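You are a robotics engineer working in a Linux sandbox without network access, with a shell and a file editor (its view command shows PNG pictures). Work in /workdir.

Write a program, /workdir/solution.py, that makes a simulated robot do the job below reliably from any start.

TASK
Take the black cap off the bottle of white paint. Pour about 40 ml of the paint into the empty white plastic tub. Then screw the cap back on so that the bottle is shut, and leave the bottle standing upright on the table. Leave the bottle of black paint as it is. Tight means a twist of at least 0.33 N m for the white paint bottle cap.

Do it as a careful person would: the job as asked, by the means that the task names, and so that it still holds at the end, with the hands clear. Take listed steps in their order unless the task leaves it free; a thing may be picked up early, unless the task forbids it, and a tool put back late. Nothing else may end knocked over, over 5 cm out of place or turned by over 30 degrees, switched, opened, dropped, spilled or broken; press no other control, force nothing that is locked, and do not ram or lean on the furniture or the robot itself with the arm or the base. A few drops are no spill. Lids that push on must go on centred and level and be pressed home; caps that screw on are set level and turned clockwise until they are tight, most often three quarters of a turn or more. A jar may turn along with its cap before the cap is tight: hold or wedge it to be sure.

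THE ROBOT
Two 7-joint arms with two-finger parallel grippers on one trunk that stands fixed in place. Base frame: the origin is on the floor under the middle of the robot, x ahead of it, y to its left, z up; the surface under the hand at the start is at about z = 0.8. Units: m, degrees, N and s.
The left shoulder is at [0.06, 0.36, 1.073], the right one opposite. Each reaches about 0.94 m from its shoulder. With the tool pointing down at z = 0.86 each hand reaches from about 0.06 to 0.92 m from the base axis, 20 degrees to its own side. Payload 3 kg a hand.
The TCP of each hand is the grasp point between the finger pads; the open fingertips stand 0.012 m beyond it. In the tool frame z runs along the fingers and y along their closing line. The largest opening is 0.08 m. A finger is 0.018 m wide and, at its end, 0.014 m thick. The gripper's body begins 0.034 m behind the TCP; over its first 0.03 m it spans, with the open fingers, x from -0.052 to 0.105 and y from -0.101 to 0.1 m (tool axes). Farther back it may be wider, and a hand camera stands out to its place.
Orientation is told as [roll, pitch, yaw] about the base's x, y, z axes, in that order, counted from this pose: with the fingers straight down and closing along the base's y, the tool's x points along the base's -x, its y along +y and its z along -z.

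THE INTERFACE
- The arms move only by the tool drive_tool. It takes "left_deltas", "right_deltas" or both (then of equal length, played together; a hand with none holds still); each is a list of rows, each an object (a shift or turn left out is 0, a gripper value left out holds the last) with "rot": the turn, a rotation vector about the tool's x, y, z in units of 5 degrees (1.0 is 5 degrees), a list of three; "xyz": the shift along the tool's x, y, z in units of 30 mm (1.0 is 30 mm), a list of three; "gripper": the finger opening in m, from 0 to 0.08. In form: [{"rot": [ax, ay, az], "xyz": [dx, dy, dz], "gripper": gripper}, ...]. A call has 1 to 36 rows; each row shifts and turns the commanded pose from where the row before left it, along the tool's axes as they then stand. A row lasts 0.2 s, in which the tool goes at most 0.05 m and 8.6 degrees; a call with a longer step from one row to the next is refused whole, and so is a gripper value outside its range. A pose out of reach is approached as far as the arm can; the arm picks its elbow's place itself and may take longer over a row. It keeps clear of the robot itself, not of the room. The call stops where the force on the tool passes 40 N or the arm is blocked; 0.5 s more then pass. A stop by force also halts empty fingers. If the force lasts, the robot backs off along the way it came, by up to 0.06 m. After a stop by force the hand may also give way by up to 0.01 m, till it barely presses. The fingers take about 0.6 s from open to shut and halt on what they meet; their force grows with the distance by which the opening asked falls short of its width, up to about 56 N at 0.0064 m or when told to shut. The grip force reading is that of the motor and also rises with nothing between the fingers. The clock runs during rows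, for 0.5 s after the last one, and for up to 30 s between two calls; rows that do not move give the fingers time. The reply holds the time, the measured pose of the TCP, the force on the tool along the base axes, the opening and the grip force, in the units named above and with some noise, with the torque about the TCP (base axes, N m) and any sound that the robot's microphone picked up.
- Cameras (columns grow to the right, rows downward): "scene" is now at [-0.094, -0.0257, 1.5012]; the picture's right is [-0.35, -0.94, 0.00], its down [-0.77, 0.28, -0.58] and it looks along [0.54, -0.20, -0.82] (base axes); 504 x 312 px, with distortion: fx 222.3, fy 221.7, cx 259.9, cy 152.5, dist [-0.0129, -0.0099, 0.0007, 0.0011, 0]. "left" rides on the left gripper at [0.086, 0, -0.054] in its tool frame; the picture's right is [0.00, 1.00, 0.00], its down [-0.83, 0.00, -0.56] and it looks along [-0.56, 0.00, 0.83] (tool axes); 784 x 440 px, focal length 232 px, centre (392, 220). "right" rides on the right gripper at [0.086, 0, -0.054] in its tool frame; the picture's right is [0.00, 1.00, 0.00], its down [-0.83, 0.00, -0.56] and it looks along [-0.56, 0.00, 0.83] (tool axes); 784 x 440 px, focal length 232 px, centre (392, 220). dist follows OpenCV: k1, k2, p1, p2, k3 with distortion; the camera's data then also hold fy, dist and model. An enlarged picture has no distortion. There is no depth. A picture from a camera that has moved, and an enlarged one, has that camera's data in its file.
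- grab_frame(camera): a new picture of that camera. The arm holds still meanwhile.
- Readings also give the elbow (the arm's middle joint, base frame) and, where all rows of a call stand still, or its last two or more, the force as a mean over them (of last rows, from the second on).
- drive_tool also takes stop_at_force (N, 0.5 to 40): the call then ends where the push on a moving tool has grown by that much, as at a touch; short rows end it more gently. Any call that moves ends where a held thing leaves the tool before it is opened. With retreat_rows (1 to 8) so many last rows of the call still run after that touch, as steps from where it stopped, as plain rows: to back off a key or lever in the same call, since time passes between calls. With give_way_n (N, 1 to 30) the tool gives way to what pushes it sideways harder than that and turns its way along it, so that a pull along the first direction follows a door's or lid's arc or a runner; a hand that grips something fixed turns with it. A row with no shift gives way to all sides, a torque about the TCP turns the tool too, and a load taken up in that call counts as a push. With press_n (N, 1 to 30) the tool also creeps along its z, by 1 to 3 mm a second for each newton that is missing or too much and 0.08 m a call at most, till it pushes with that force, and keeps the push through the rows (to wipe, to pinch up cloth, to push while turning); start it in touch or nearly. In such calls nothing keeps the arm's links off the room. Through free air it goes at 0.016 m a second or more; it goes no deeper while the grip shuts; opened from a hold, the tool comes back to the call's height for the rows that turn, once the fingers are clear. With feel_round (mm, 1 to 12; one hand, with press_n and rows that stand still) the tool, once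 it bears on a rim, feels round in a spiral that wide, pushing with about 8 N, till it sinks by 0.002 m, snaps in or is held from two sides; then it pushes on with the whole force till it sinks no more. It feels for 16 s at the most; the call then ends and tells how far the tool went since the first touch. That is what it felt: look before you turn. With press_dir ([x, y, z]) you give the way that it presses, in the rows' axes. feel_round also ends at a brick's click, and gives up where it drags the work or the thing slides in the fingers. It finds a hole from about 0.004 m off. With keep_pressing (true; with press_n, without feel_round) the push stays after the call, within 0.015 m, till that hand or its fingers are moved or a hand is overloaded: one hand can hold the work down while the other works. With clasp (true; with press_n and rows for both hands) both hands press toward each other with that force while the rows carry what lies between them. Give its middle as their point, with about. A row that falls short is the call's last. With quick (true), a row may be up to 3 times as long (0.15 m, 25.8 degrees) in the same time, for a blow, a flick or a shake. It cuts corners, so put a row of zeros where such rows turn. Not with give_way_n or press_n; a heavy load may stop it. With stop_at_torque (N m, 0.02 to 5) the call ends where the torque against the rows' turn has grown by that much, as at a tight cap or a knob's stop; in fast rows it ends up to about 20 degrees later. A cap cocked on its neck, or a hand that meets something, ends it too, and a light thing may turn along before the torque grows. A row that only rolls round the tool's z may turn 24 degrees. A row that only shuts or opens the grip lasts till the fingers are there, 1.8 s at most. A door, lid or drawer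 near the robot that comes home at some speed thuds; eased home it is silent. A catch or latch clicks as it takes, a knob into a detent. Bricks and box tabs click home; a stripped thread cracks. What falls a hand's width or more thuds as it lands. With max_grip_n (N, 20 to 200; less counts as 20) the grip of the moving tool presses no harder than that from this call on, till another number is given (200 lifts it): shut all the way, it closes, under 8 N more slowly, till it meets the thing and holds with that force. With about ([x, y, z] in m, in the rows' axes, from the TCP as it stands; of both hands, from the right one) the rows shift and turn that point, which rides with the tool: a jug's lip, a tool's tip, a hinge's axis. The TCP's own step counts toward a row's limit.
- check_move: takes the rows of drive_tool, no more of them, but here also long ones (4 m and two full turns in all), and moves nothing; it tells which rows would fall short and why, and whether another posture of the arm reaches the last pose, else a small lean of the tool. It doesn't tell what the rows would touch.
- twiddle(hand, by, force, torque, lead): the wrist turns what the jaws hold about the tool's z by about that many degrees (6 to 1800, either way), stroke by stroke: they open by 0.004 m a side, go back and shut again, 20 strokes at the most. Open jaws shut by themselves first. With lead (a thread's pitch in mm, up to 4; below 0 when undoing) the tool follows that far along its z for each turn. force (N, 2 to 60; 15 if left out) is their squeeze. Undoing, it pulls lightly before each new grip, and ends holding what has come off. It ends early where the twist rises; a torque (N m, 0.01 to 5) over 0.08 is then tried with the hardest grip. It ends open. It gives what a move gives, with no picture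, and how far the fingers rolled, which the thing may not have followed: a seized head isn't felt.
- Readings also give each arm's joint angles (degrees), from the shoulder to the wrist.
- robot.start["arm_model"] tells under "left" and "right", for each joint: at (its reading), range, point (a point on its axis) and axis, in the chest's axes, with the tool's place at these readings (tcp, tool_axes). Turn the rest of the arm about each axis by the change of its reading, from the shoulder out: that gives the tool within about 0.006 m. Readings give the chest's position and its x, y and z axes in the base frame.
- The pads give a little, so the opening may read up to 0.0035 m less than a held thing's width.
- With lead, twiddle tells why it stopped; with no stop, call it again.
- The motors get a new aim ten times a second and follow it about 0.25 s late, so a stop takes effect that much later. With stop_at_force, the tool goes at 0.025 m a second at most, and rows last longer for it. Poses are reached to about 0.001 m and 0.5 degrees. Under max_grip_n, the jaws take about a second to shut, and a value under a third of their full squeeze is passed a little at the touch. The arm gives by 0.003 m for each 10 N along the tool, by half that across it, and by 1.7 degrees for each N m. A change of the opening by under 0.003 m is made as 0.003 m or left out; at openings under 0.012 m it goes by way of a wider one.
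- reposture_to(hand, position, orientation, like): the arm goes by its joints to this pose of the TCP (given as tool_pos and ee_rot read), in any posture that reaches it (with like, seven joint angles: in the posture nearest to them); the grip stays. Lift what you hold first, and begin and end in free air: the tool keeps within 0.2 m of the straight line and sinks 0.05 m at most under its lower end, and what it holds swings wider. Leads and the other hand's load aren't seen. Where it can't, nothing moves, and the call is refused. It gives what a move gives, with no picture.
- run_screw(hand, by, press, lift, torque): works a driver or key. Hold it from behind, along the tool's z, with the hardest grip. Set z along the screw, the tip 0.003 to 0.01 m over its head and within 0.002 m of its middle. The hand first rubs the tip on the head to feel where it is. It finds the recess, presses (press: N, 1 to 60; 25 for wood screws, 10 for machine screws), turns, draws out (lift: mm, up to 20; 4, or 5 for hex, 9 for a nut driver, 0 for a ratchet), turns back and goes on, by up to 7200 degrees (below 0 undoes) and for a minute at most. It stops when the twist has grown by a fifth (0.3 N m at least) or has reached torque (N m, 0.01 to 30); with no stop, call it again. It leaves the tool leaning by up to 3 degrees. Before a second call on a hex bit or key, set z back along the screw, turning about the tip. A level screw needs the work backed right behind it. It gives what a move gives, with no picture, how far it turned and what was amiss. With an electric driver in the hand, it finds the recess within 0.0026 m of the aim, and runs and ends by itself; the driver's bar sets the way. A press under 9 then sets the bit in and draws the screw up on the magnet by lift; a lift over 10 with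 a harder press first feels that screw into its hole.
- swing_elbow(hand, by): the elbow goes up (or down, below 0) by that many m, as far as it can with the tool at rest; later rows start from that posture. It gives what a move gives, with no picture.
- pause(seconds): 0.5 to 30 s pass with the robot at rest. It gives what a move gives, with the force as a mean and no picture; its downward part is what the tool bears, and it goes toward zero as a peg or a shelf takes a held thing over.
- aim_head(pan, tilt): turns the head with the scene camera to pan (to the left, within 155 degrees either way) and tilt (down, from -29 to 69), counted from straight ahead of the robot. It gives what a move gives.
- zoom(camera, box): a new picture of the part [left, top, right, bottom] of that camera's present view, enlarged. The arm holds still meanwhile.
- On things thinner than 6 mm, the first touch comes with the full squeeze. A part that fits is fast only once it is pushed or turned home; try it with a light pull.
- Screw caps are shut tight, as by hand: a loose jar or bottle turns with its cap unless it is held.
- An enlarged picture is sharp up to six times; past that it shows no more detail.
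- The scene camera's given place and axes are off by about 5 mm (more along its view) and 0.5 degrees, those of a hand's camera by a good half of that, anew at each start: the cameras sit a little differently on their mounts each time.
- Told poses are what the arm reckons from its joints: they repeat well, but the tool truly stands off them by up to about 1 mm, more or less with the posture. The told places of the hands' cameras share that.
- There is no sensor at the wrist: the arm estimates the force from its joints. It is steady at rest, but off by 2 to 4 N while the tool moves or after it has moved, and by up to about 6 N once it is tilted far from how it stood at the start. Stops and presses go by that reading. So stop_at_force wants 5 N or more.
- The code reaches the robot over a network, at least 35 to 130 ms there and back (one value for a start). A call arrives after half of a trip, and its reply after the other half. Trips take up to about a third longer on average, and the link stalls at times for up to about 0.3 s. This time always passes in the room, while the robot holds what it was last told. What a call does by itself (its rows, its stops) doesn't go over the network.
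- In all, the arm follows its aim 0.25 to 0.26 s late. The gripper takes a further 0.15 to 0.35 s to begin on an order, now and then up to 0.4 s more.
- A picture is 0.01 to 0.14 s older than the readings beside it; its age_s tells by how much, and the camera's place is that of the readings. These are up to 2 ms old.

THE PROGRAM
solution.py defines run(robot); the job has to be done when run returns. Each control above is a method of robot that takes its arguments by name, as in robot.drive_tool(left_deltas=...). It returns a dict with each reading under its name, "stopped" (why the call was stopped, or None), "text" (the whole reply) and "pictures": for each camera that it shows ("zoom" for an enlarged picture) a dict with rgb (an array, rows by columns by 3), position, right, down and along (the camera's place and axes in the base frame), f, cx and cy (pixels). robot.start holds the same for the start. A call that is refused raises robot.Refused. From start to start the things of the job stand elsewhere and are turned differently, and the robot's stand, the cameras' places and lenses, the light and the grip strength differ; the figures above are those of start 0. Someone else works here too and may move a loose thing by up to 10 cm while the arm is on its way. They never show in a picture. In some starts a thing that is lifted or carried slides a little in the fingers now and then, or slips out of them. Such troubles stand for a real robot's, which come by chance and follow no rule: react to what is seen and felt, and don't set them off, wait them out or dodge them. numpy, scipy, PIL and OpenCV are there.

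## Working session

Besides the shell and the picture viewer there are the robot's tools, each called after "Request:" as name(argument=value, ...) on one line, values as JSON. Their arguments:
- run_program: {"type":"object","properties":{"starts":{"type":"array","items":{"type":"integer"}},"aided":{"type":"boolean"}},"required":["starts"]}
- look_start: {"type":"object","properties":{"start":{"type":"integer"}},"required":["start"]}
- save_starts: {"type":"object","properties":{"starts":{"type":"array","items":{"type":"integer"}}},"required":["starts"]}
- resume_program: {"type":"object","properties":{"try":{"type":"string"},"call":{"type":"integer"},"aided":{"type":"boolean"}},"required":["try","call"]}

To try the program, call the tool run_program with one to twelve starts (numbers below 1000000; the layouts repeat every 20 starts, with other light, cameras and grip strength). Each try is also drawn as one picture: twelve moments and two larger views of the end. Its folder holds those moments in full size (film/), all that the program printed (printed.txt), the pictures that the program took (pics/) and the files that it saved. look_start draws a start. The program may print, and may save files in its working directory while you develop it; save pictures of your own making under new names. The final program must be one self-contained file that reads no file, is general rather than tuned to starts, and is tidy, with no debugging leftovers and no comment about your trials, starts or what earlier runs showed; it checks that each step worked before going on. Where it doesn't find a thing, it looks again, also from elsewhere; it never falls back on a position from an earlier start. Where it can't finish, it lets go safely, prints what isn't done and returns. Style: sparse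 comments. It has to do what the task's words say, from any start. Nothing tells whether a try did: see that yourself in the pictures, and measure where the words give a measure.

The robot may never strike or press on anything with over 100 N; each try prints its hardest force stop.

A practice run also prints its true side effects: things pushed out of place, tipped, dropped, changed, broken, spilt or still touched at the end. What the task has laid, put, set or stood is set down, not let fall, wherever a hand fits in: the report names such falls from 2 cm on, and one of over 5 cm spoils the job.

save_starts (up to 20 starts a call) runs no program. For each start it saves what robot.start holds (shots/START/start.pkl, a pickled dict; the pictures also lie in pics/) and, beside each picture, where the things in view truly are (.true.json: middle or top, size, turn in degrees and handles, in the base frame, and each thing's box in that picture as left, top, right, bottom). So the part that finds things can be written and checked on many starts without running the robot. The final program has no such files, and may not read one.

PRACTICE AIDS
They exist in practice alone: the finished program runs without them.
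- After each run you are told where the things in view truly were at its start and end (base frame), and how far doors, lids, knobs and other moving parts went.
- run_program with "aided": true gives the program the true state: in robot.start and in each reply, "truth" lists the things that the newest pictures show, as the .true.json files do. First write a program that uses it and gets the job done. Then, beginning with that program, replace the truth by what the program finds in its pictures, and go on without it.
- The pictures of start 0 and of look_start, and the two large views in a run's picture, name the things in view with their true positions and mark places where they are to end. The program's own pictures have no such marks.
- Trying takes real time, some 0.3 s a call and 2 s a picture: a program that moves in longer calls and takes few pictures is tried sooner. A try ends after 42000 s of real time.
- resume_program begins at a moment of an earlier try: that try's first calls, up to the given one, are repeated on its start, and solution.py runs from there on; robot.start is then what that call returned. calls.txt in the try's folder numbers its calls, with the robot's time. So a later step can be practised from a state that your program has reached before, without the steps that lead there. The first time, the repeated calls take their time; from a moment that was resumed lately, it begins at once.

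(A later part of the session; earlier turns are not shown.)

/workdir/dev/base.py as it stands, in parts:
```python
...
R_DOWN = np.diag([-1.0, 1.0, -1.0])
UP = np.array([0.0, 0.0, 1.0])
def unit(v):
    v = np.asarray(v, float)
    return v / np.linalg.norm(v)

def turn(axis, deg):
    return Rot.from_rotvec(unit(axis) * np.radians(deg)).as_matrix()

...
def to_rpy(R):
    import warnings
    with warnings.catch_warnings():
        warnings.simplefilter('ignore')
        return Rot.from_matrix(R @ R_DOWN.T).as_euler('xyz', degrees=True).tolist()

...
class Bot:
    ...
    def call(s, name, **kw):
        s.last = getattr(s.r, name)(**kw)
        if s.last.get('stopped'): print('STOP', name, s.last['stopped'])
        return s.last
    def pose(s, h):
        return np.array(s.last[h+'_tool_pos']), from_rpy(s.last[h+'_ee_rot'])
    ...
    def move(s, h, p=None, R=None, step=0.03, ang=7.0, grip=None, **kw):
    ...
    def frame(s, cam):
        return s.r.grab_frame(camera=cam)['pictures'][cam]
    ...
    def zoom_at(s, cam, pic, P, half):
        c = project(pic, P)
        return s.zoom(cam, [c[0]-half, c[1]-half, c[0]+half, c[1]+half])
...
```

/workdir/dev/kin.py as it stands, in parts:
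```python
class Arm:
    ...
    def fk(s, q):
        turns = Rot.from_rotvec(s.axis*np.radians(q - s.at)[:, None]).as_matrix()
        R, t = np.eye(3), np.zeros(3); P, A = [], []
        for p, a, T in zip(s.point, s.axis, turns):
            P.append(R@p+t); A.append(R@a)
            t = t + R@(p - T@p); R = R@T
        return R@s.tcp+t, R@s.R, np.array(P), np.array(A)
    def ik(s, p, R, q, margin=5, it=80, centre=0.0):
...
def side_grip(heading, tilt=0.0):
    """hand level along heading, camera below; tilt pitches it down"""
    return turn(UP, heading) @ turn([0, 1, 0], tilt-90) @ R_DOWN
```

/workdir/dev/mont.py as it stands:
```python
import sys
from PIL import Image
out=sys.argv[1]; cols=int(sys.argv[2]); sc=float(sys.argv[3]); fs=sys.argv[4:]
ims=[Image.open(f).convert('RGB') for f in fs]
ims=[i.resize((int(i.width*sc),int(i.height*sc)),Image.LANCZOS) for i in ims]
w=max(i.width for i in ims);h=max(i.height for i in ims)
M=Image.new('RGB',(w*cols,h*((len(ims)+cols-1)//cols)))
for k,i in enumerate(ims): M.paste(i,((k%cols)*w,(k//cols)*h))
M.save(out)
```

Request:
run_program(starts=[0], aided=true)

```text
start 0: the program ran to its end; ended at 53 s after 18 calls; force stops 0; side effects: white bottle is still touched; white bottle/cap is still touched; picture: runs/003_start0/film.png
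truly, at the start (base frame, m): white paint bottle middle [0.521, 0.023, 0.878], turned -103.0 degrees; used mixing tub middle [0.668, -0.184, 0.854], turned 22.0 degrees; black paint bottle middle [0.579, -0.338, 0.878], turned 132.0 degrees; white paint bottle cap middle [0.521, 0.023, 0.951], turned -103.0 degrees; black paint bottle cap middle [0.579, -0.338, 0.951], turned 132.0 degrees; foam brush middle [0.725, 0.124, 0.809], turned -130.0 degrees; foam brush head middle [0.785, 0.194, 0.811]; upturned paper cup middle [0.822, 0.064, 0.839], turned 87.0 degrees; empty paper cup middle [0.69, 0.4, 0.839], turned -90.0 degrees
truly, at the end (base frame, m): white paint bottle middle [0.5, 0.001, 1.097], turned -103.0 degrees; used mixing tub middle [0.668, -0.184, 0.854], turned 22.0 degrees; black paint bottle middle [0.579, -0.338, 0.878], turned 132.0 degrees; white paint bottle cap middle [0.5, 0.001, 1.178], turned -53.0 degrees; black paint bottle cap middle [0.579, -0.338, 0.951], turned 132.0 degrees; foam brush middle [0.725, 0.124, 0.809], turned -130.0 degrees; upturned paper cup middle [0.822, 0.064, 0.839], turned 87.0 degrees; foam brush head middle [0.785, 0.194, 0.811]
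[   7.83845662   -1.04415427   -2.91764824  141.32501651   93.7383136
   86.82882113 -140.39271949] [8.0, -1.0, -3.1, 141.2, 93.5, 87.0, -140.2] [0.4999, -0.1204, 1.0802] [89.8, -90.0, 0.4] 4.6
move right err mm [0.3 0.4 0.3] deg 0.20 F [-4.1, -1.7, -2.5] q [8.1, -1.2, -3.0, 141.4, 94.0, 86.6, -140.3] t 5.3
move left err mm [ 0.   0.2 -1.3] deg 0.10 F [-1.2, -0.6, 2.3] q [23.2, 5.3, 13.3, 115.4, -1.5, 59.5, 37.2] t 7.5
move left err mm [-0.4 -0.5  1.1] deg 0.00 F [-1.0, 2.0, 2.1] q [23.6, 12.7, 12.9, 121.2, -3.8, 46.5, 38.8] t 8.8
grip left 0.0302 56.2 F [-1.0, 2.1, 1.8] [-0.05, -0.08, 0.09]
move left err mm [ 0.4 -0.1  0.6] deg 0.10 F [-1.2, 1.0, -0.3] q [22.7, 1.5, 13.6, 101.8, -0.3, 76.7, 36.4] t 12.9
move left err mm [-0.2  0.1 -0.5] deg 0.10 F [-0.3, 1.0, -1.8] q [24.3, 0.9, 15.1, 102.8, -0.2, 76.4, 39.4] t 13.8
{'name': 'white paint bottle', 'centre': [0.5, 0.001, 1.096], 'size': [0.052, 0.052, 0.156], 'yaw': -103.0, 'tilt': 0, 'foot_top_z': [1.018, 1.175]}
move right err mm [-0.2  0.4 -0.5] deg 0.10 F [-3.3, -2.0, -1.4] q [16.2, 3.3, 5.5, 135.8, 106.6, 75.8, -141.2] t 16.8
grip right 0.0493 31.9 F [-3.7, -1.5, -1.4] [0.53, 0.2, 0.23]
STOP twiddle it has come off its thread and is still held
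time_s: 53.1
left_tool_pos: [0.4995, 0.0007, 1.1786]
left_ee_rot: [0.3, -0.2, 49.9]
left_contact_force: [-1.5, 0.8, 2.3]
left_torque: [-0.16, -0.15, -0.09]
left_gripper_width: 0.0306
left_grasp_force: 33.7
left_joint angles: [22.6, 1.0, 16.9, 101.4, -0.5, 77.9, 89.5]
left_elbow: [0.129, 0.3052, 1.3882]
right_tool_pos: [0.4995, 0.0003, 1.0794]
right_ee_rot: [151.7, -90.0, -61.6]
right_contact_force: [-2.4, -0.7, -2.1]
right_torque: [0.46, 0.25, 0.19]
right_gripper_width: 0.0493
right_grasp_force: 31.1
right_joint angles: [16.2, 3.3, 5.5, 135.8, 106.5, 75.9, -141.2]
right_elbow: [0.1539, -0.3239, 1.3841]
chest position: [-0.0001, 0.0001, 1.0731]
chest axes: [[1.0, 0.0, 0.0], [0.0, 1.0, 0.0], [0.0, 0.0, 1.0]]
head pan, tilt: [-20.2, 54.6]
fingers rolled: -410.0
strokes: 3
stopped: it has come off its thread and is still held
{'name': 'white paint bottle', 'centre': [0.5, 0.001, 1.097], 'size': [0.052, 0.052, 0.156], 'yaw': -102.0, 'tilt': 0, 'foot_top_z': [1.019, 1.175]} {'name': 'white paint bottle cap', 'centre': [0.5, 0.001, 1.178], 'size': [0.031, 0.031, 0.016], 'yaw': -53.0, 'tilt': 0, 'foot_top_z': [1.17, 1.187]}
```

```bash
cd /workdir/runs/003_start0/pics; ls *.png; python3 /workdir/dev/mont.py /tmp/a.png 2 0.9 $(ls *.png | grep -v ^000)
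```

```text
000_left.png
000_right.png
000_scene.png
010_right.png
011_scene.png
016_right.png
017_left.png
020_left.png
021_scene.png
022_zoom.png
```

View /tmp/a.png

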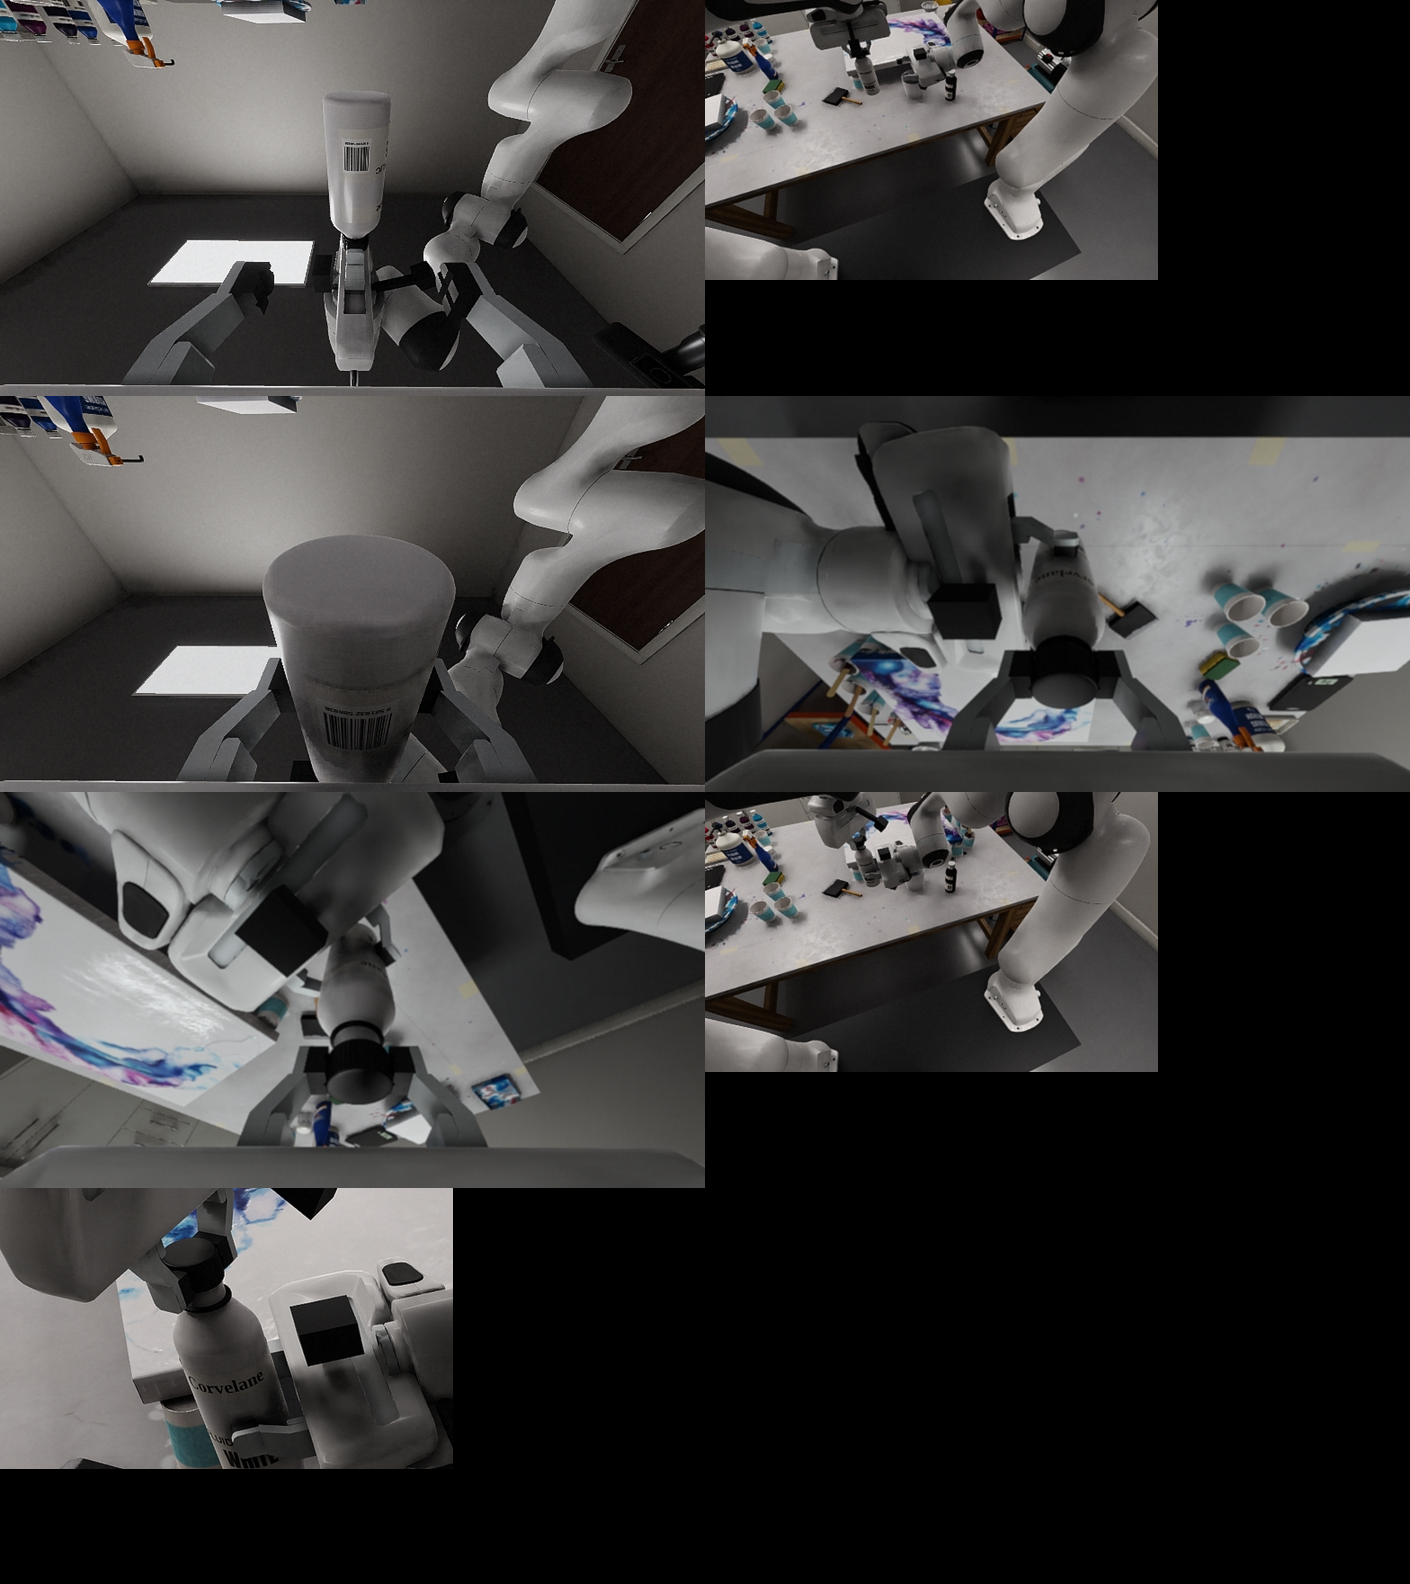

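```bash
cd /workdir && cat > dev/e3.py <<'EOF'
def pour_pose(lip, heading, tilt):
    R = side_grip(heading, tilt)
    return lip - R @ [-0.095, 0, 0.012], R
def run(robot):
    b = Bot(robot)
    T = np.array([0.668, -0.184, 0.8])
    S = np.array([0.5, 0.0, 1.08])
    p, R = b.pose('left')
    b.move('left', p+[0, 0, 0.03], R)
    pic = b.frame('left'); b.zoom_at('left', pic, S+[0,0,0.095], 50)
    b.move('left', p+[-0.02, 0, 0.1], R_DOWN)
    pic = b.frame('left'); b.zoom_at('left', pic, S+[0,0,0.095], 37)
    b.move('left', p+[0, 0.2, 0.1], R_DOWN)
    hd = 90; d = turn(UP, hd) @ [1, 0, 0]
    lip = T + [0, 0, 0.2] - 0.015*d
    b.move('right', pour_pose(lip+[0,0,0.12], hd, 0)[0])
    b.move('right', *pour_pose(lip+[0,0,0.05], hd, 40), ang=4)
    v = unit([0.7, -0.7, 0])
    Rl = turn(UP, -45) @ R_DOWN
    b.move('left', T - 0.13*v + [0, 0, 0.33], Rl)
    pic = b.frame('left'); b.frame('scene')
    for t in range(44, 92, 4):
        b.move('right', *pour_pose(lip-[0,0,0.05*(t-50)/40], hd, t), ang=2)
        fs = [robot.pause(seconds=2)['right_mean force'] for i in range(3)]
        print('tilt', t, fs)
        b.zoom_at('left', pic, T+[0,0,0.09], 60)
    print(b.call('pause', seconds=1)['truth'])
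    b.move('right', *pour_pose(lip+[0,0,0.05], hd, 40), ang=4)
    b.zoom_at('left', pic, T+[0,0,0.09], 60)
EOF
cat dev/base.py dev/kin.py dev/e3.py > solution.py
```

```text
(no output)
```

Request:
resume_program(try="003_start0", call=18, aided=true)

```text
start 0: the program ran to its end; ended at 178 s after 75 calls; force stops 0; side effects: white bottle tipped; white bottle is still touched; white bottle/cap is still touched; picture: runs/004_start0/film.png
truly, at the start (base frame, m): white paint bottle middle [0.521, 0.023, 0.878], turned -103.0 degrees; used mixing tub middle [0.668, -0.184, 0.854], turned 22.0 degrees; black paint bottle middle [0.579, -0.338, 0.878], turned 132.0 degrees; white paint bottle cap middle [0.521, 0.023, 0.951], turned -103.0 degrees; black paint bottle cap middle [0.579, -0.338, 0.951], turned 132.0 degrees; foam brush middle [0.725, 0.124, 0.809], turned -130.0 degrees; foam brush head middle [0.785, 0.194, 0.811]; upturned paper cup middle [0.822, 0.064, 0.839], turned 87.0 degrees; empty paper cup middle [0.69, 0.4, 0.839], turned -90.0 degrees
truly, at the end (base frame, m): white paint bottle middle [0.669, -0.258, 0.998], turned -106.0 degrees; used mixing tub middle [0.668, -0.184, 0.854], turned 22.0 degrees; black paint bottle middle [0.579, -0.338, 0.878], turned 132.0 degrees; white paint bottle cap middle [0.577, -0.091, 1.13], turned -144.0 degrees; black paint bottle cap middle [0.579, -0.338, 0.951], turned 132.0 degrees; upturned paper cup middle [0.84, -0.487, 0.839], turned 89.0 degrees; upturned paper cup middle [0.822, 0.064, 0.839], turned 87.0 degrees; large wet canvas middle [1.05, -0.2, 0.893], turned -90.0 degrees; foam brush middle [0.725, 0.124, 0.809], turned -130.0 degrees; purple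 paint cup middle [0.891, -0.586, 0.839], turned -90.0 degrees; purple stir stick middle [0.91, -0.596, 0.866], turned -26.0 degrees
8  0.3] deg 0.40 F [-0.3, 0.6, -0.6] q [24.3, 19.7, -22.8, 111.7, 27.1, 53.0, -104.3] t 139.6
tilt 76 [[-0.32, 0.48, -0.64], [-0.28, 0.5, -0.63], [-0.29, 0.5, -0.66]]
move right err mm [0.  0.6 0.3] deg 0.22 F [-1.4, 0.4, -0.2] q [26.2, 19.4, -23.7, 112.1, 22.9, 51.5, -100.9] t 148.2
tilt 80 [[-1.44, 0.09, -0.1], [-1.45, 0.1, -0.12], [-1.5, 0.09, -0.12]]
move right err mm [ 0.  -0.7 -0.6] deg 0.32 F [0.4, 0.9, 1.3] q [28.2, 19.4, -25.0, 112.0, 17.8, 51.1, -96.8] t 157.0
tilt 84 [[0.33, 0.94, 1.24], [0.36, 0.92, 1.26], [0.39, 0.94, 1.3]]
move right err mm [ 0.3 -0.1  0.2] deg 0.32 F [-0.3, -0.7, 0.3] q [30.0, 19.6, -26.0, 111.5, 13.7, 51.5, -93.3] t 165.7
tilt 88 [[-0.43, -0.64, 0.27], [-0.47, -0.63, 0.32], [-0.51, -0.6, 0.32]]
[{'name': 'white paint bottle', 'centre': [0.669, -0.277, 0.962], 'size': [0.052, 0.052, 0.156], 'yaw': -170.0, 'tilt': 88, 'foot_top_z': [0.928, 0.996]}, {'name': 'used mixing tub', 'centre': [0.668, -0.184, 0.854], 'size': [0.11, 0.107, 0.108], 'yaw': 22.0, 'tilt': 0, 'foot_top_z': [0.8, 0.908]}, {'name': 'black paint bottle', 'centre': [0.579, -0.338, 0.878], 'size': [0.052, 0.052, 0.156], 'yaw': 132.0, 'tilt': 0, 'foot_top_z': [0.8, 0.956]}, {'name': 'white paint bottle cap', 'centre': [0.577, -0.092, 1.13], 'size': [0.031, 0.031, 0.016], 'yaw': -144.0, 'tilt': 0, 'foot_top_z': [1.122, 1.138]}, {'name': 'black paint bottle cap', 'centre': [0.579, -0.338, 0.951], 'size': [0.031, 0.031, 0.016], 'yaw': 132.0, 'tilt': 0, 'foot_top_z': [0.943, 0.959]}, {'name': 'upturned paper cup', 'centre': [0.84, -0.487, 0.839], 'size': [0.07, 0.069, 0.078], 'yaw': 89.0, 'tilt': 180, 'foot_top_z': [0.8, 0.878]}, {'name': 'purple paint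 cup', 'centre': [0.891, -0.586, 0.839], 'size': [0.07, 0.069, 0.078], 'yaw': -90.0, 'tilt': 0, 'foot_top_z': [0.8, 0.878]}, {'name': 'purple stir stick', 'centre': [0.91, -0.596, 0.866], 'size': [0.15, 0.015, 0.002], 'yaw': -26.0, 'tilt': 54, 'foot_top_z': [0.805, 0.928]}, {'name': 'large wet canvas', 'centre': [1.05, -0.2, 0.893], 'size': [0.61, 0.457, 0.03], 'yaw': -90.0, 'tilt': 0, 'foot_top_z': [0.878, 0.908]}, {'name': 'upturned paper cup', 'centre': [0.822, 0.064, 0.839], 'size': [0.07, 0.069, 0.078], 'yaw': 87.0, 'tilt': 180, 'foot_top_z': [0.8, 0.878]}, {'name': 'foam brush', 'centre': [0.725, 0.124, 0.809], 'size': [0.107, 0.014, 0.014], 'yaw': -130.0, 'tilt': 2, 'foot_top_z': [0.8, 0.817]}]
move right err mm [0.2 0.4 0.1] deg 0.21 F [-1.9, -0.9, -0.9] q [11.5, 21.8, -17.2, 108.5, 60.4, 72.3, -126.6] t 177.8
```

```bash
cd /workdir/runs/004_start0/; grep -E "^tilt|STOP" printed.txt; cd pics; ls *.png | tr '\n' ' '; python3 - <<'EOF'
import glob
from PIL import Image
fs=sorted(glob.glob('*_zoom.png'))
print(len(fs))
fs=fs[-15:]
M=Image.new('RGB',(5*320,3*320))
for k,f in enumerate(fs):
    M.paste(Image.open(f).crop((172,0,612,440)).resize((320,320),Image.LANCZOS),((k%5)*320,(k//5)*320))
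M.save('/tmp/a.png')
EOF
```

```text
tilt 44 [[-1.18, 0.4, 0.59], [-1.17, 0.43, 0.59], [-1.14, 0.44, 0.58]]
tilt 48 [[-2.37, -0.45, -0.29], [-2.38, -0.49, -0.23], [-2.38, -0.45, -0.26]]
tilt 52 [[-1.57, 0.67, 0.04], [-1.57, 0.63, 0.01], [-1.58, 0.63, 0.0]]
tilt 56 [[-0.45, 1.16, 0.79], [-0.44, 1.12, 0.82], [-0.41, 1.15, 0.85]]
tilt 60 [[-2.07, -0.79, 0.68], [-2.07, -0.78, 0.66], [-2.07, -0.75, 0.63]]
tilt 64 [[0.44, 0.91, 0.37], [0.46, 0.93, 0.35], [0.44, 0.97, 0.36]]
tilt 68 [[-1.27, 0.05, -0.29], [-1.27, 0.05, -0.27], [-1.28, 0.04, -0.28]]
tilt 72 [[-0.42, 0.31, 0.4], [-0.43, 0.28, 0.39], [-0.46, 0.27, 0.39]]
tilt 76 [[-0.32, 0.48, -0.64], [-0.28, 0.5, -0.63], [-0.29, 0.5, -0.66]]
tilt 80 [[-1.44, 0.09, -0.1], [-1.45, 0.1, -0.12], [-1.5, 0.09, -0.12]]
tilt 84 [[0.33, 0.94, 1.24], [0.36, 0.92, 1.26], [0.39, 0.94, 1.3]]
tilt 88 [[-0.43, -0.64, 0.27], [-0.47, -0.63, 0.32], [-0.51, -0.6, 0.32]]
023_zoom.png 025_left.png 026_zoom.png 028_left.png 029_zoom.png 036_left.png 037_scene.png 043_zoom.png 050_zoom.png 056_zoom.png 062_zoom.png 069_zoom.png 075_zoom.png 081_zoom.png 087_zoom.png 093_zoom.png 099_zoom.png 105_zoom.png 111_zoom.png 114_zoom.png 16
```

View /tmp/a.png

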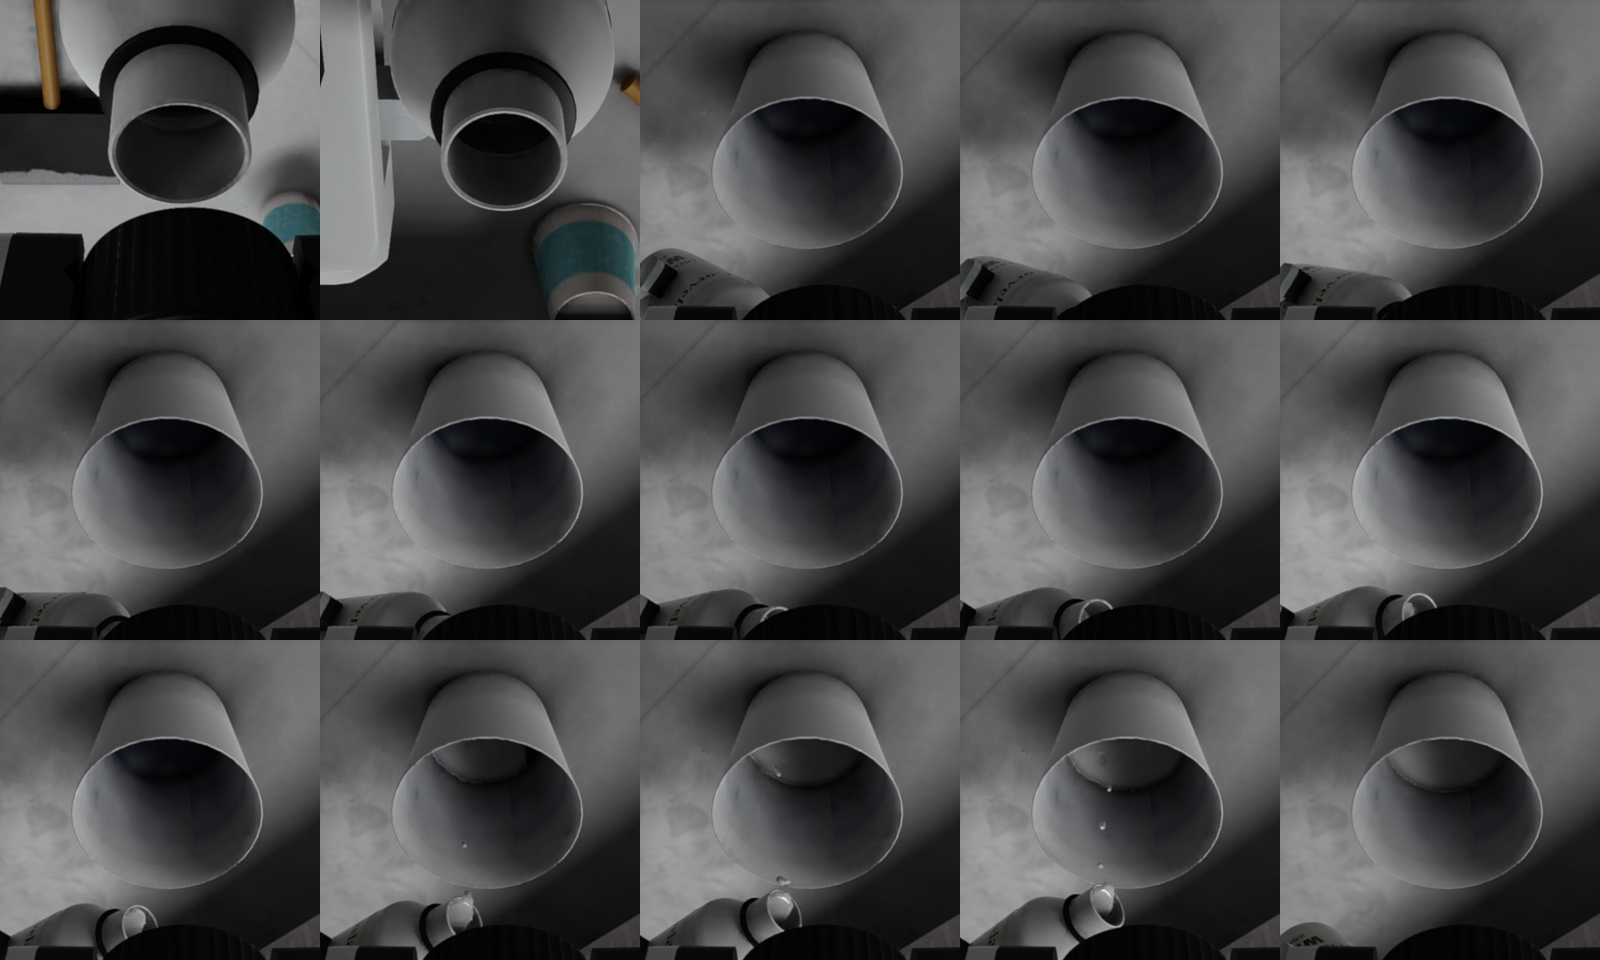

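```bash
cd /workdir/runs/004_start0/pics; python3 - <<'EOF'
import cv2, numpy as np
out=[]
for f in ['093','099','105','111','114']:
    im=cv2.imread(f+'_zoom.png')[110:260,270:530]
    im=np.clip(im.astype(float)*2.2,0,255).astype(np.uint8)
    out.append(cv2.resize(im,None,fx=2.8,fy=2.8,interpolation=cv2.INTER_CUBIC))
out.append(out[0]*0)
cv2.imwrite('/tmp/a.png',np.vstack([np.hstack(out[i:i+2]) for i in (0,2,4)]))
EOF
cat 114_zoom.json
```

```text
{"position": [0.5157, -0.0314, 1.1845], "right": [0.7043, 0.7099, 0.0047], "down": [0.5851, -0.5842, 0.5625], "along": [0.402, -0.3934, -0.8269], "f": 849.5, "cx": 399.3, "cy": 194.3, "age_s": 0.025}
```

View /tmp/a.png

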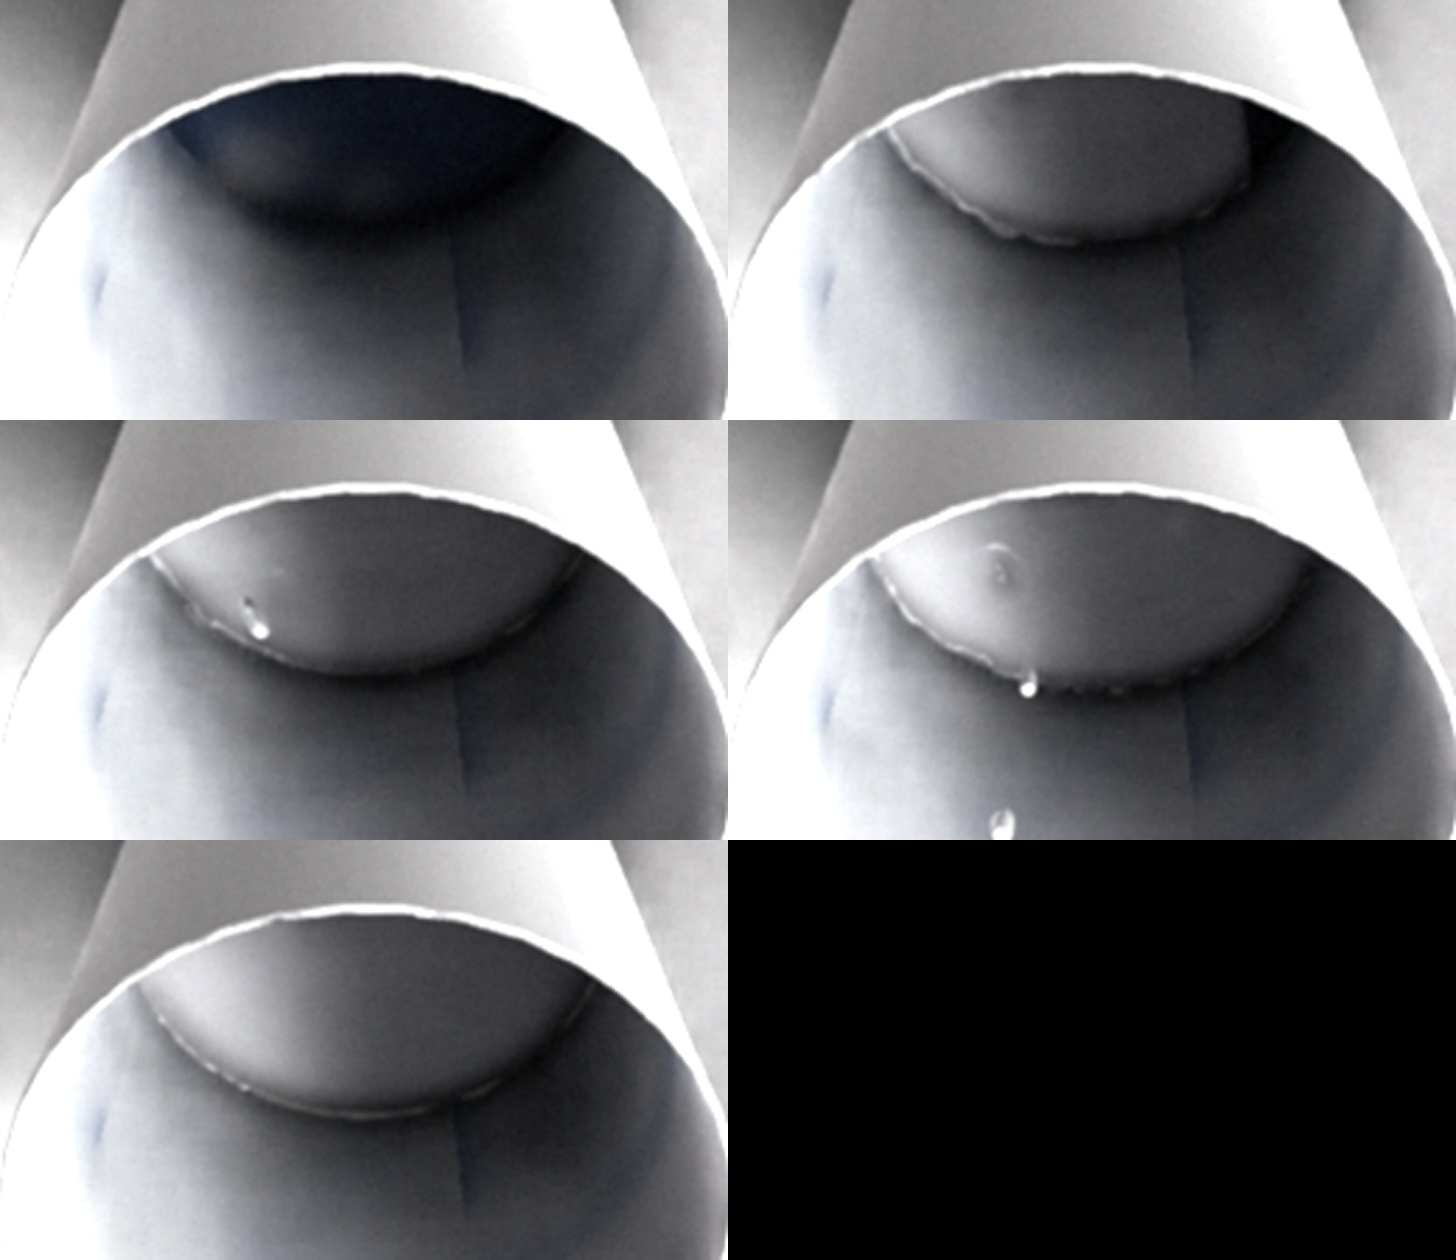

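```bash
cd /workdir && cat > dev/e4.py <<'EOF'
def pour_pose(lip, heading, tilt):
    R = side_grip(heading, tilt)
    return lip - R @ [-0.095, 0, 0.012], R
def run(robot):
    b = Bot(robot)
    ar = Arm(robot.start, 'right')
    T = np.array([0.668, -0.184, 0.8])
    p, R = b.pose('left')
    b.move('left', p+[0, 0, 0.06], R)
    b.move('left', p+[0, 0.2, 0.1], R_DOWN)
    hd = 90; d = turn(UP, hd) @ [1, 0, 0]
    lip = T + [0, 0, 0.2] - 0.015*d
    b.move('right', pour_pose(lip+[0,0,0.12], hd, 0)[0])
    b.move('right', *pour_pose(lip+[0,0,0.07], hd, 40), ang=4)
    q0 = np.array(b.last['right_joint angles'])
    def goq(q):
        p, R, _, _ = ar.fk(q)
        r = b.call('reposture_to', hand='right', position=p.tolist(), orientation=to_rpy(R), like=q.tolist())
    def weigh(tag):
        for s in (1, -1):
            goq(q0+s*np.array([3,-3,3,3,3,3,3])); goq(q0)
            r = robot.pause(seconds=5)
            print('W', tag, s, r['right_mean force'], r['right_torque'], r['right_joint angles'], r['time_s'])
    for i in range(3): weigh('pre')
    for t in (78, 82, 84):
        b.move('right', *pour_pose(lip, hd, 65), ang=4)
        b.move('right', *pour_pose(lip-[0,0,0.04], hd, t), ang=2)
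        robot.pause(seconds=5)
        b.move('right', *pour_pose(lip, hd, 65), ang=4)
        b.move('right', *pour_pose(lip+[0,0,0.07], hd, 40), ang=4)
        weigh(t); weigh(t)
EOF
cat dev/base.py dev/kin.py dev/e4.py > solution.py
```

```text
(no output)
```

Request:
resume_program(try="003_start0", call=18)

```text
start 0: the program ran to its end; ended at 243 s after 73 calls; force stops 0; side effects: white bottle tipped; white bottle is still touched; white bottle/cap is still touched; picture: runs/005_start0/film.png
truly, at the start (base frame, m): white paint bottle middle [0.521, 0.023, 0.878], turned -103.0 degrees; used mixing tub middle [0.668, -0.184, 0.854], turned 22.0 degrees; black paint bottle middle [0.579, -0.338, 0.878], turned 132.0 degrees; white paint bottle cap middle [0.521, 0.023, 0.951], turned -103.0 degrees; black paint bottle cap middle [0.579, -0.338, 0.951], turned 132.0 degrees; foam brush middle [0.725, 0.124, 0.809], turned -130.0 degrees; foam brush head middle [0.785, 0.194, 0.811]; upturned paper cup middle [0.822, 0.064, 0.839], turned 87.0 degrees; empty paper cup middle [0.69, 0.4, 0.839], turned -90.0 degrees
truly, at the end (base frame, m): white paint bottle middle [0.668, -0.258, 1.018], turned -106.0 degrees; used mixing tub middle [0.668, -0.184, 0.854], turned 22.0 degrees; black paint bottle middle [0.579, -0.338, 0.878], turned 132.0 degrees; white paint bottle cap middle [0.498, 0.201, 1.279], turned -99.0 degrees; black paint bottle cap middle [0.579, -0.338, 0.951], turned 132.0 degrees; upturned paper cup middle [0.84, -0.487, 0.839], turned 89.0 degrees; upturned paper cup middle [0.822, 0.064, 0.839], turned 87.0 degrees; large wet canvas middle [1.05, -0.2, 0.893], turned -90.0 degrees; purple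 paint cup middle [0.891, -0.586, 0.839], turned -90.0 degrees; purple stir stick middle [0.91, -0.596, 0.866], turned -26.0 degrees; foam brush middle [0.725, 0.124, 0.809], turned -130.0 degrees
  0.1  0.5] deg 0.18 F [-1.1, -0.1, 2.0] q [20.7, 19.4, -18.3, 112.1, 23.5, 51.2, -101.8] t 115.7
move right err mm [ 0.6  0.1 -0.3] deg 0.47 F [-0.7, -0.2, -0.4] q [14.8, 18.3, -15.1, 111.2, 36.5, 56.3, -111.7] t 122.7
move right err mm [-0.3  0.3  0.2] deg 0.44 F [-2.1, 0.0, -0.2] q [5.7, 19.4, -10.8, 108.3, 57.3, 71.8, -123.4] t 124.7
W 78 1 [-2.33, -1.05, -0.26] [0.26, -0.07, 0.14] [4.6, 19.2, -9.7, 108.7, 57.4, 71.2, -124.0] 132.0
W 78 -1 [-1.2, -1.26, -1.17] [0.32, -0.13, 0.22] [6.1, 19.6, -11.4, 108.2, 57.6, 72.1, -124.0] 139.2
W 78 1 [-2.79, -1.0, 0.55] [0.26, -0.09, 0.07] [5.1, 19.4, -10.3, 108.3, 57.4, 71.7, -123.9] 146.5
W 78 -1 [-1.05, -0.81, 0.13] [0.2, 0.0, 0.23] [6.6, 19.4, -11.9, 108.5, 57.9, 71.7, -124.3] 153.7
move right err mm [0.  0.8 0.3] deg 0.29 F [-0.5, 0.4, 0.5] q [14.7, 18.6, -15.1, 110.7, 36.3, 57.3, -111.3] t 155.7
move right err mm [ 0.6 -0.7  0. ] deg 0.25 F [0.0, -0.2, 0.7] q [21.9, 18.8, -18.7, 112.0, 17.8, 50.9, -97.1] t 158.0
move right err mm [-0.2  0.5 -0.2] deg 0.18 F [-0.8, -1.1, 0.1] q [13.9, 18.3, -14.1, 111.0, 35.9, 56.9, -111.1] t 165.1
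move right err mm [-0.9 -0.4  0.4] deg 0.20 F [-2.0, -0.8, -1.3] q [4.7, 19.1, -9.8, 108.8, 57.4, 71.3, -124.1] t 167.1
W 82 1 [-1.38, -0.74, 0.65] [0.11, -0.08, 0.09] [6.5, 19.5, -11.9, 108.3, 57.9, 72.2, -124.1] 174.3
W 82 -1 [-1.98, -0.63, -0.17] [0.17, 0.01, 0.28] [5.4, 19.4, -10.4, 108.4, 57.5, 71.6, -123.7] 182.4
W 82 1 [-2.91, -0.65, -0.96] [0.41, 0.01, 0.04] [6.9, 19.5, -12.1, 108.3, 57.9, 71.9, -124.2] 189.8
W 82 -1 [-3.61, -1.41, -0.83] [0.38, -0.02, -0.16] [5.6, 19.3, -10.7, 108.5, 57.6, 71.5, -124.1] 197.7
move right err mm [ 0.1 -0.1  0.8] deg 0.14 F [-0.6, -0.3, 1.7] q [13.7, 18.2, -13.9, 111.0, 35.7, 56.7, -111.0] t 199.7
move right err mm [ 0.1  0.  -0.5] deg 0.14 F [-1.2, 0.6, -0.4] q [24.3, 18.8, -20.8, 111.7, 16.3, 51.4, -95.8] t 202.2
move right err mm [ 0.4  0.3 -0. ] deg 0.23 F [-1.9, -1.0, 0.4] q [15.3, 18.5, -15.7, 110.9, 36.3, 56.9, -111.5] t 209.4
move right err mm [ 0.1  0.2 -0. ] deg 0.32 F [-2.4, -0.1, -0.7] q [6.0, 19.7, -11.3, 108.2, 57.7, 72.2, -124.0] t 211.3
W 84 1 [-1.81, -0.69, 1.04] [0.21, 0.09, 0.16] [5.2, 19.3, -10.2, 108.6, 57.4, 71.3, -123.8] 219.3
W 84 -1 [-2.28, -1.0, -0.45] [0.23, -0.01, 0.08] [6.8, 19.6, -12.4, 108.3, 57.9, 72.2, -124.2] 227.4
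W 84 1 [-2.76, 0.12, -1.11] [0.27, 0.0, 0.01] [5.8, 19.6, -11.2, 108.2, 57.6, 72.0, -124.1] 234.8
W 84 -1 [-1.4, -0.35, -0.18] [0.18, -0.04, 0.12] [4.7, 19.4, -9.8, 108.4, 57.4, 71.6, -123.9] 242.8
```

```bash
cd /workdir/runs; grep -E "^W|STOP" $(ls -d */ | tail -1)printed.txt
```

```text
W pre 1 [-1.54, -1.12, -0.53] [0.35, 0.04, 0.2] [7.4, 19.7, -12.8, 108.2, 58.2, 72.3, -124.3] 70.0
W pre -1 [-2.2, -0.57, 0.31] [0.22, 0.04, 0.01] [6.2, 19.2, -11.4, 108.7, 58.0, 71.4, -124.2] 77.2
W pre 1 [-1.77, -1.6, 0.07] [0.23, -0.03, 0.18] [5.3, 19.3, -10.3, 108.6, 57.6, 71.4, -123.9] 86.0
W pre -1 [-2.16, -0.42, 0.44] [0.22, 0.02, 0.26] [6.5, 19.5, -11.9, 108.5, 57.7, 71.7, -124.0] 94.2
W pre 1 [-1.61, -1.66, 0.21] [0.24, 0.04, 0.24] [5.6, 19.4, -10.7, 108.4, 57.4, 71.6, -123.9] 102.2
W pre -1 [-1.37, -0.44, 1.16] [0.15, 0.14, 0.23] [7.2, 19.6, -12.8, 108.4, 58.3, 72.1, -124.4] 111.0
W 78 1 [-2.33, -1.05, -0.26] [0.26, -0.07, 0.14] [4.6, 19.2, -9.7, 108.7, 57.4, 71.2, -124.0] 132.0
W 78 -1 [-1.2, -1.26, -1.17] [0.32, -0.13, 0.22] [6.1, 19.6, -11.4, 108.2, 57.6, 72.1, -124.0] 139.2
W 78 1 [-2.79, -1.0, 0.55] [0.26, -0.09, 0.07] [5.1, 19.4, -10.3, 108.3, 57.4, 71.7, -123.9] 146.5
W 78 -1 [-1.05, -0.81, 0.13] [0.2, 0.0, 0.23] [6.6, 19.4, -11.9, 108.5, 57.9, 71.7, -124.3] 153.7
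W 82 1 [-1.38, -0.74, 0.65] [0.11, -0.08, 0.09] [6.5, 19.5, -11.9, 108.3, 57.9, 72.2, -124.1] 174.3
W 82 -1 [-1.98, -0.63, -0.17] [0.17, 0.01, 0.28] [5.4, 19.4, -10.4, 108.4, 57.5, 71.6, -123.7] 182.4
W 82 1 [-2.91, -0.65, -0.96] [0.41, 0.01, 0.04] [6.9, 19.5, -12.1, 108.3, 57.9, 71.9, -124.2] 189.8
W 82 -1 [-3.61, -1.41, -0.83] [0.38, -0.02, -0.16] [5.6, 19.3, -10.7, 108.5, 57.6, 71.5, -124.1] 197.7
W 84 1 [-1.81, -0.69, 1.04] [0.21, 0.09, 0.16] [5.2, 19.3, -10.2, 108.6, 57.4, 71.3, -123.8] 219.3
W 84 -1 [-2.28, -1.0, -0.45] [0.23, -0.01, 0.08] [6.8, 19.6, -12.4, 108.3, 57.9, 72.2, -124.2] 227.4
W 84 1 [-2.76, 0.12, -1.11] [0.27, 0.0, 0.01] [5.8, 19.6, -11.2, 108.2, 57.6, 72.0, -124.1] 234.8
W 84 -1 [-1.4, -0.35, -0.18] [0.18, -0.04, 0.12] [4.7, 19.4, -9.8, 108.4, 57.4, 71.6, -123.9] 242.8
```

```bash
cd /workdir; cat > /tmp/t.py <<'EOF'
exec(open('/workdir/dev/base.py').read()); exec(open('/workdir/dev/kin.py').read())
import pickle
np.set_printoptions(precision=3, suppress=True, linewidth=170)
st=pickle.load(open('/workdir/shots/0/start.pkl','rb'))
a=Arm(st,'left')
CAM=np.array([0.086,0,-0.054])
def view(T,az,phi,a_=0.135,hc=0.32):
    R=side_grip(az,90-phi)@turn(UP,180)
    c=np.array([*T,0.8+hc])-a_*(turn(UP,az)@[1,0,0])
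    return c-R@CAM,R
for T in [(0.42,0.0),(0.49,-0.06),(0.45,-0.3),(0.55,-0.42),(0.6,-0.2),(0.77,-0.33),(0.77,-0.42),(0.75,-0.1)]:
  for az in [-90,-70,-50,-30]:
    out=[]
    for phi in (40,55):
        q=a.at.copy(); q[6]=-100
        for ph in (0,20,phi):
            q,e=a.ik(*view(T,az,ph),q,centre=20)
        out.append('%s %.3f'%(np.round(q).astype(int),e))
    print(T,az,*out)
EOF
python3 /tmp/t.py
```

```text
(0.42, 0.0) -90 [  92  -94  -80  154  -66   62 -204] 0.015 [  91  -94  -89  156  -67   47 -204] 0.045
(0.42, 0.0) -70 [  77  -71  -71  169  -65   34 -185] 0.014 [  84  -62  -87  168  -85    9 -175] 0.000
(0.42, 0.0) -50 [  70  -65  -54  169  -78   30 -143] 0.112 [  77  -48  -58  167 -135   12  -86] 0.000
(0.42, 0.0) -30 [  75  -51  -28  169  -77   34 -101] 0.068 [  47  -36   -1  169 -115   15  -55] 0.000
(0.49, -0.06) -90 [ 109  -85  -82  140  -65   54 -204] 0.010 [ 110  -94  -89  141  -70   44 -204] 0.022
(0.49, -0.06) -70 [  99  -59  -80  155  -69   27 -177] 0.000 [ 108  -54  -93  150  -95    3 -157] 0.000
(0.49, -0.06) -50 [  89  -37  -62  159  -85   14 -128] 0.000 [ 104  -45  -76  153 -134   19  -89] 0.000
(0.49, -0.06) -30 [ 70 -24 -26 158 -79  19 -95] 0.000 [  59  -17  -14  152 -122   19  -50] 0.000
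(0.45, -0.3) -90 [ -31   60   85  123  -62   30 -187] 0.000 [ -27   66   78  122  -71   13 -184] 0.000
(0.45, -0.3) -70 [ -28   38   81  130  -77   18 -142] 0.000 [  36   16   11  133  -42  -27 -158] 0.000
(0.45, -0.3) -50 [  22    6   35  132  -63    8 -114] 0.000 [  13   14   46  122 -123   15  -60] 0.000
(0.45, -0.3) -30 [ 34  10  36 123 -66  32 -89] 0.000 [ 41  13  28 121 -95  35 -65] 0.000
(0.55, -0.42) -90 [  -3   65   74   87  -50   38 -201] 0.000 [  -3   75   76   87  -54   23 -204] 0.000
(0.55, -0.42) -70 [   1   49   62   98  -63   25 -160] 0.000 [   8   52   52   92  -83    6 -140] 0.000
(0.55, -0.42) -50 [  21   35   43   99  -67   25 -124] 0.000 [  30   37   31   92 -100   15  -91] 0.000
(0.55, -0.42) -30 [  47   34   23   90  -61   38 -104] 0.000 [ 56  35  10  88 -82  32 -83] 0.000
(0.6, -0.2) -90 [ -39   80   91  109  -64   51 -204] 0.012 [ -38   94   93  110  -71   43 -204] 0.021
(0.6, -0.2) -70 [ -42   54   83  124  -66   25 -173] 0.000 [ -36   55   72  120  -84    5 -159] 0.000
(0.6, -0.2) -50 [ -35   29   76  128  -77   15 -129] 0.000 [  59   16  -23  134  -31  -27 -154] 0.000
(0.6, -0.2) -30 [  14    8   34  127  -66   16 -104] 0.000 [  18   13   30  121 -111   20  -63] 0.000
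(0.77, -0.33) -90 [  15   77   65   29  -29   64 -204] 0.175 [  16   86   82   25  -34   58 -204] 0.200
(0.77, -0.33) -70 [ 101   94   11   11  -74  107 -204] 0.851 [ 109   94   10   11  -75  102 -204] 0.959
(0.77, -0.33) -50 [   5   52   50   81  -57   28 -158] 0.000 [  10   56   41   76  -73    9 -141] 0.000
(0.77, -0.33) -30 [  27   43   27   79  -56   31 -127] 0.000 [  36   46   13   74  -76   18 -104] 0.000
(0.77, -0.42) -90 [  25   73   40   29   -6   58 -204] 0.185 [  19   80   62   34  -15   47 -204] 0.215
(0.77, -0.42) -70 [  24   73   52   36  -33   46 -204] 0.007 [  22   83   70   35  -47   33 -204] 0.025
(0.77, -0.42) -50 [  26   60   38   57  -44   33 -165] 0.000 [  28   66   34   52  -52   16 -157] 0.000
(0.77, -0.42) -30 [  48   59    9   47  -33   40 -140] 0.000 [  51   64   -1   45  -42   24 -127] 0.000
(0.75, -0.1) -90 [ -32   94  106   81  -73   75 -204] 0.099 [ -34   94  103   85  -65   60 -204] 0.117
(0.75, -0.1) -70 [ -44   65   81  106  -54   37 -201] 0.000 [ -43   74   80  107  -58   23 -204] 0.000
(0.75, -0.1) -50 [ -43   47   75  117  -69   22 -160] 0.000 [ -34   49   63  109  -99    4 -131] 0.000
(0.75, -0.1) -30 [ -27   27   61  119  -76   19 -119] 0.000 [ -24   34   60  112 -119   19  -83] 0.000
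```

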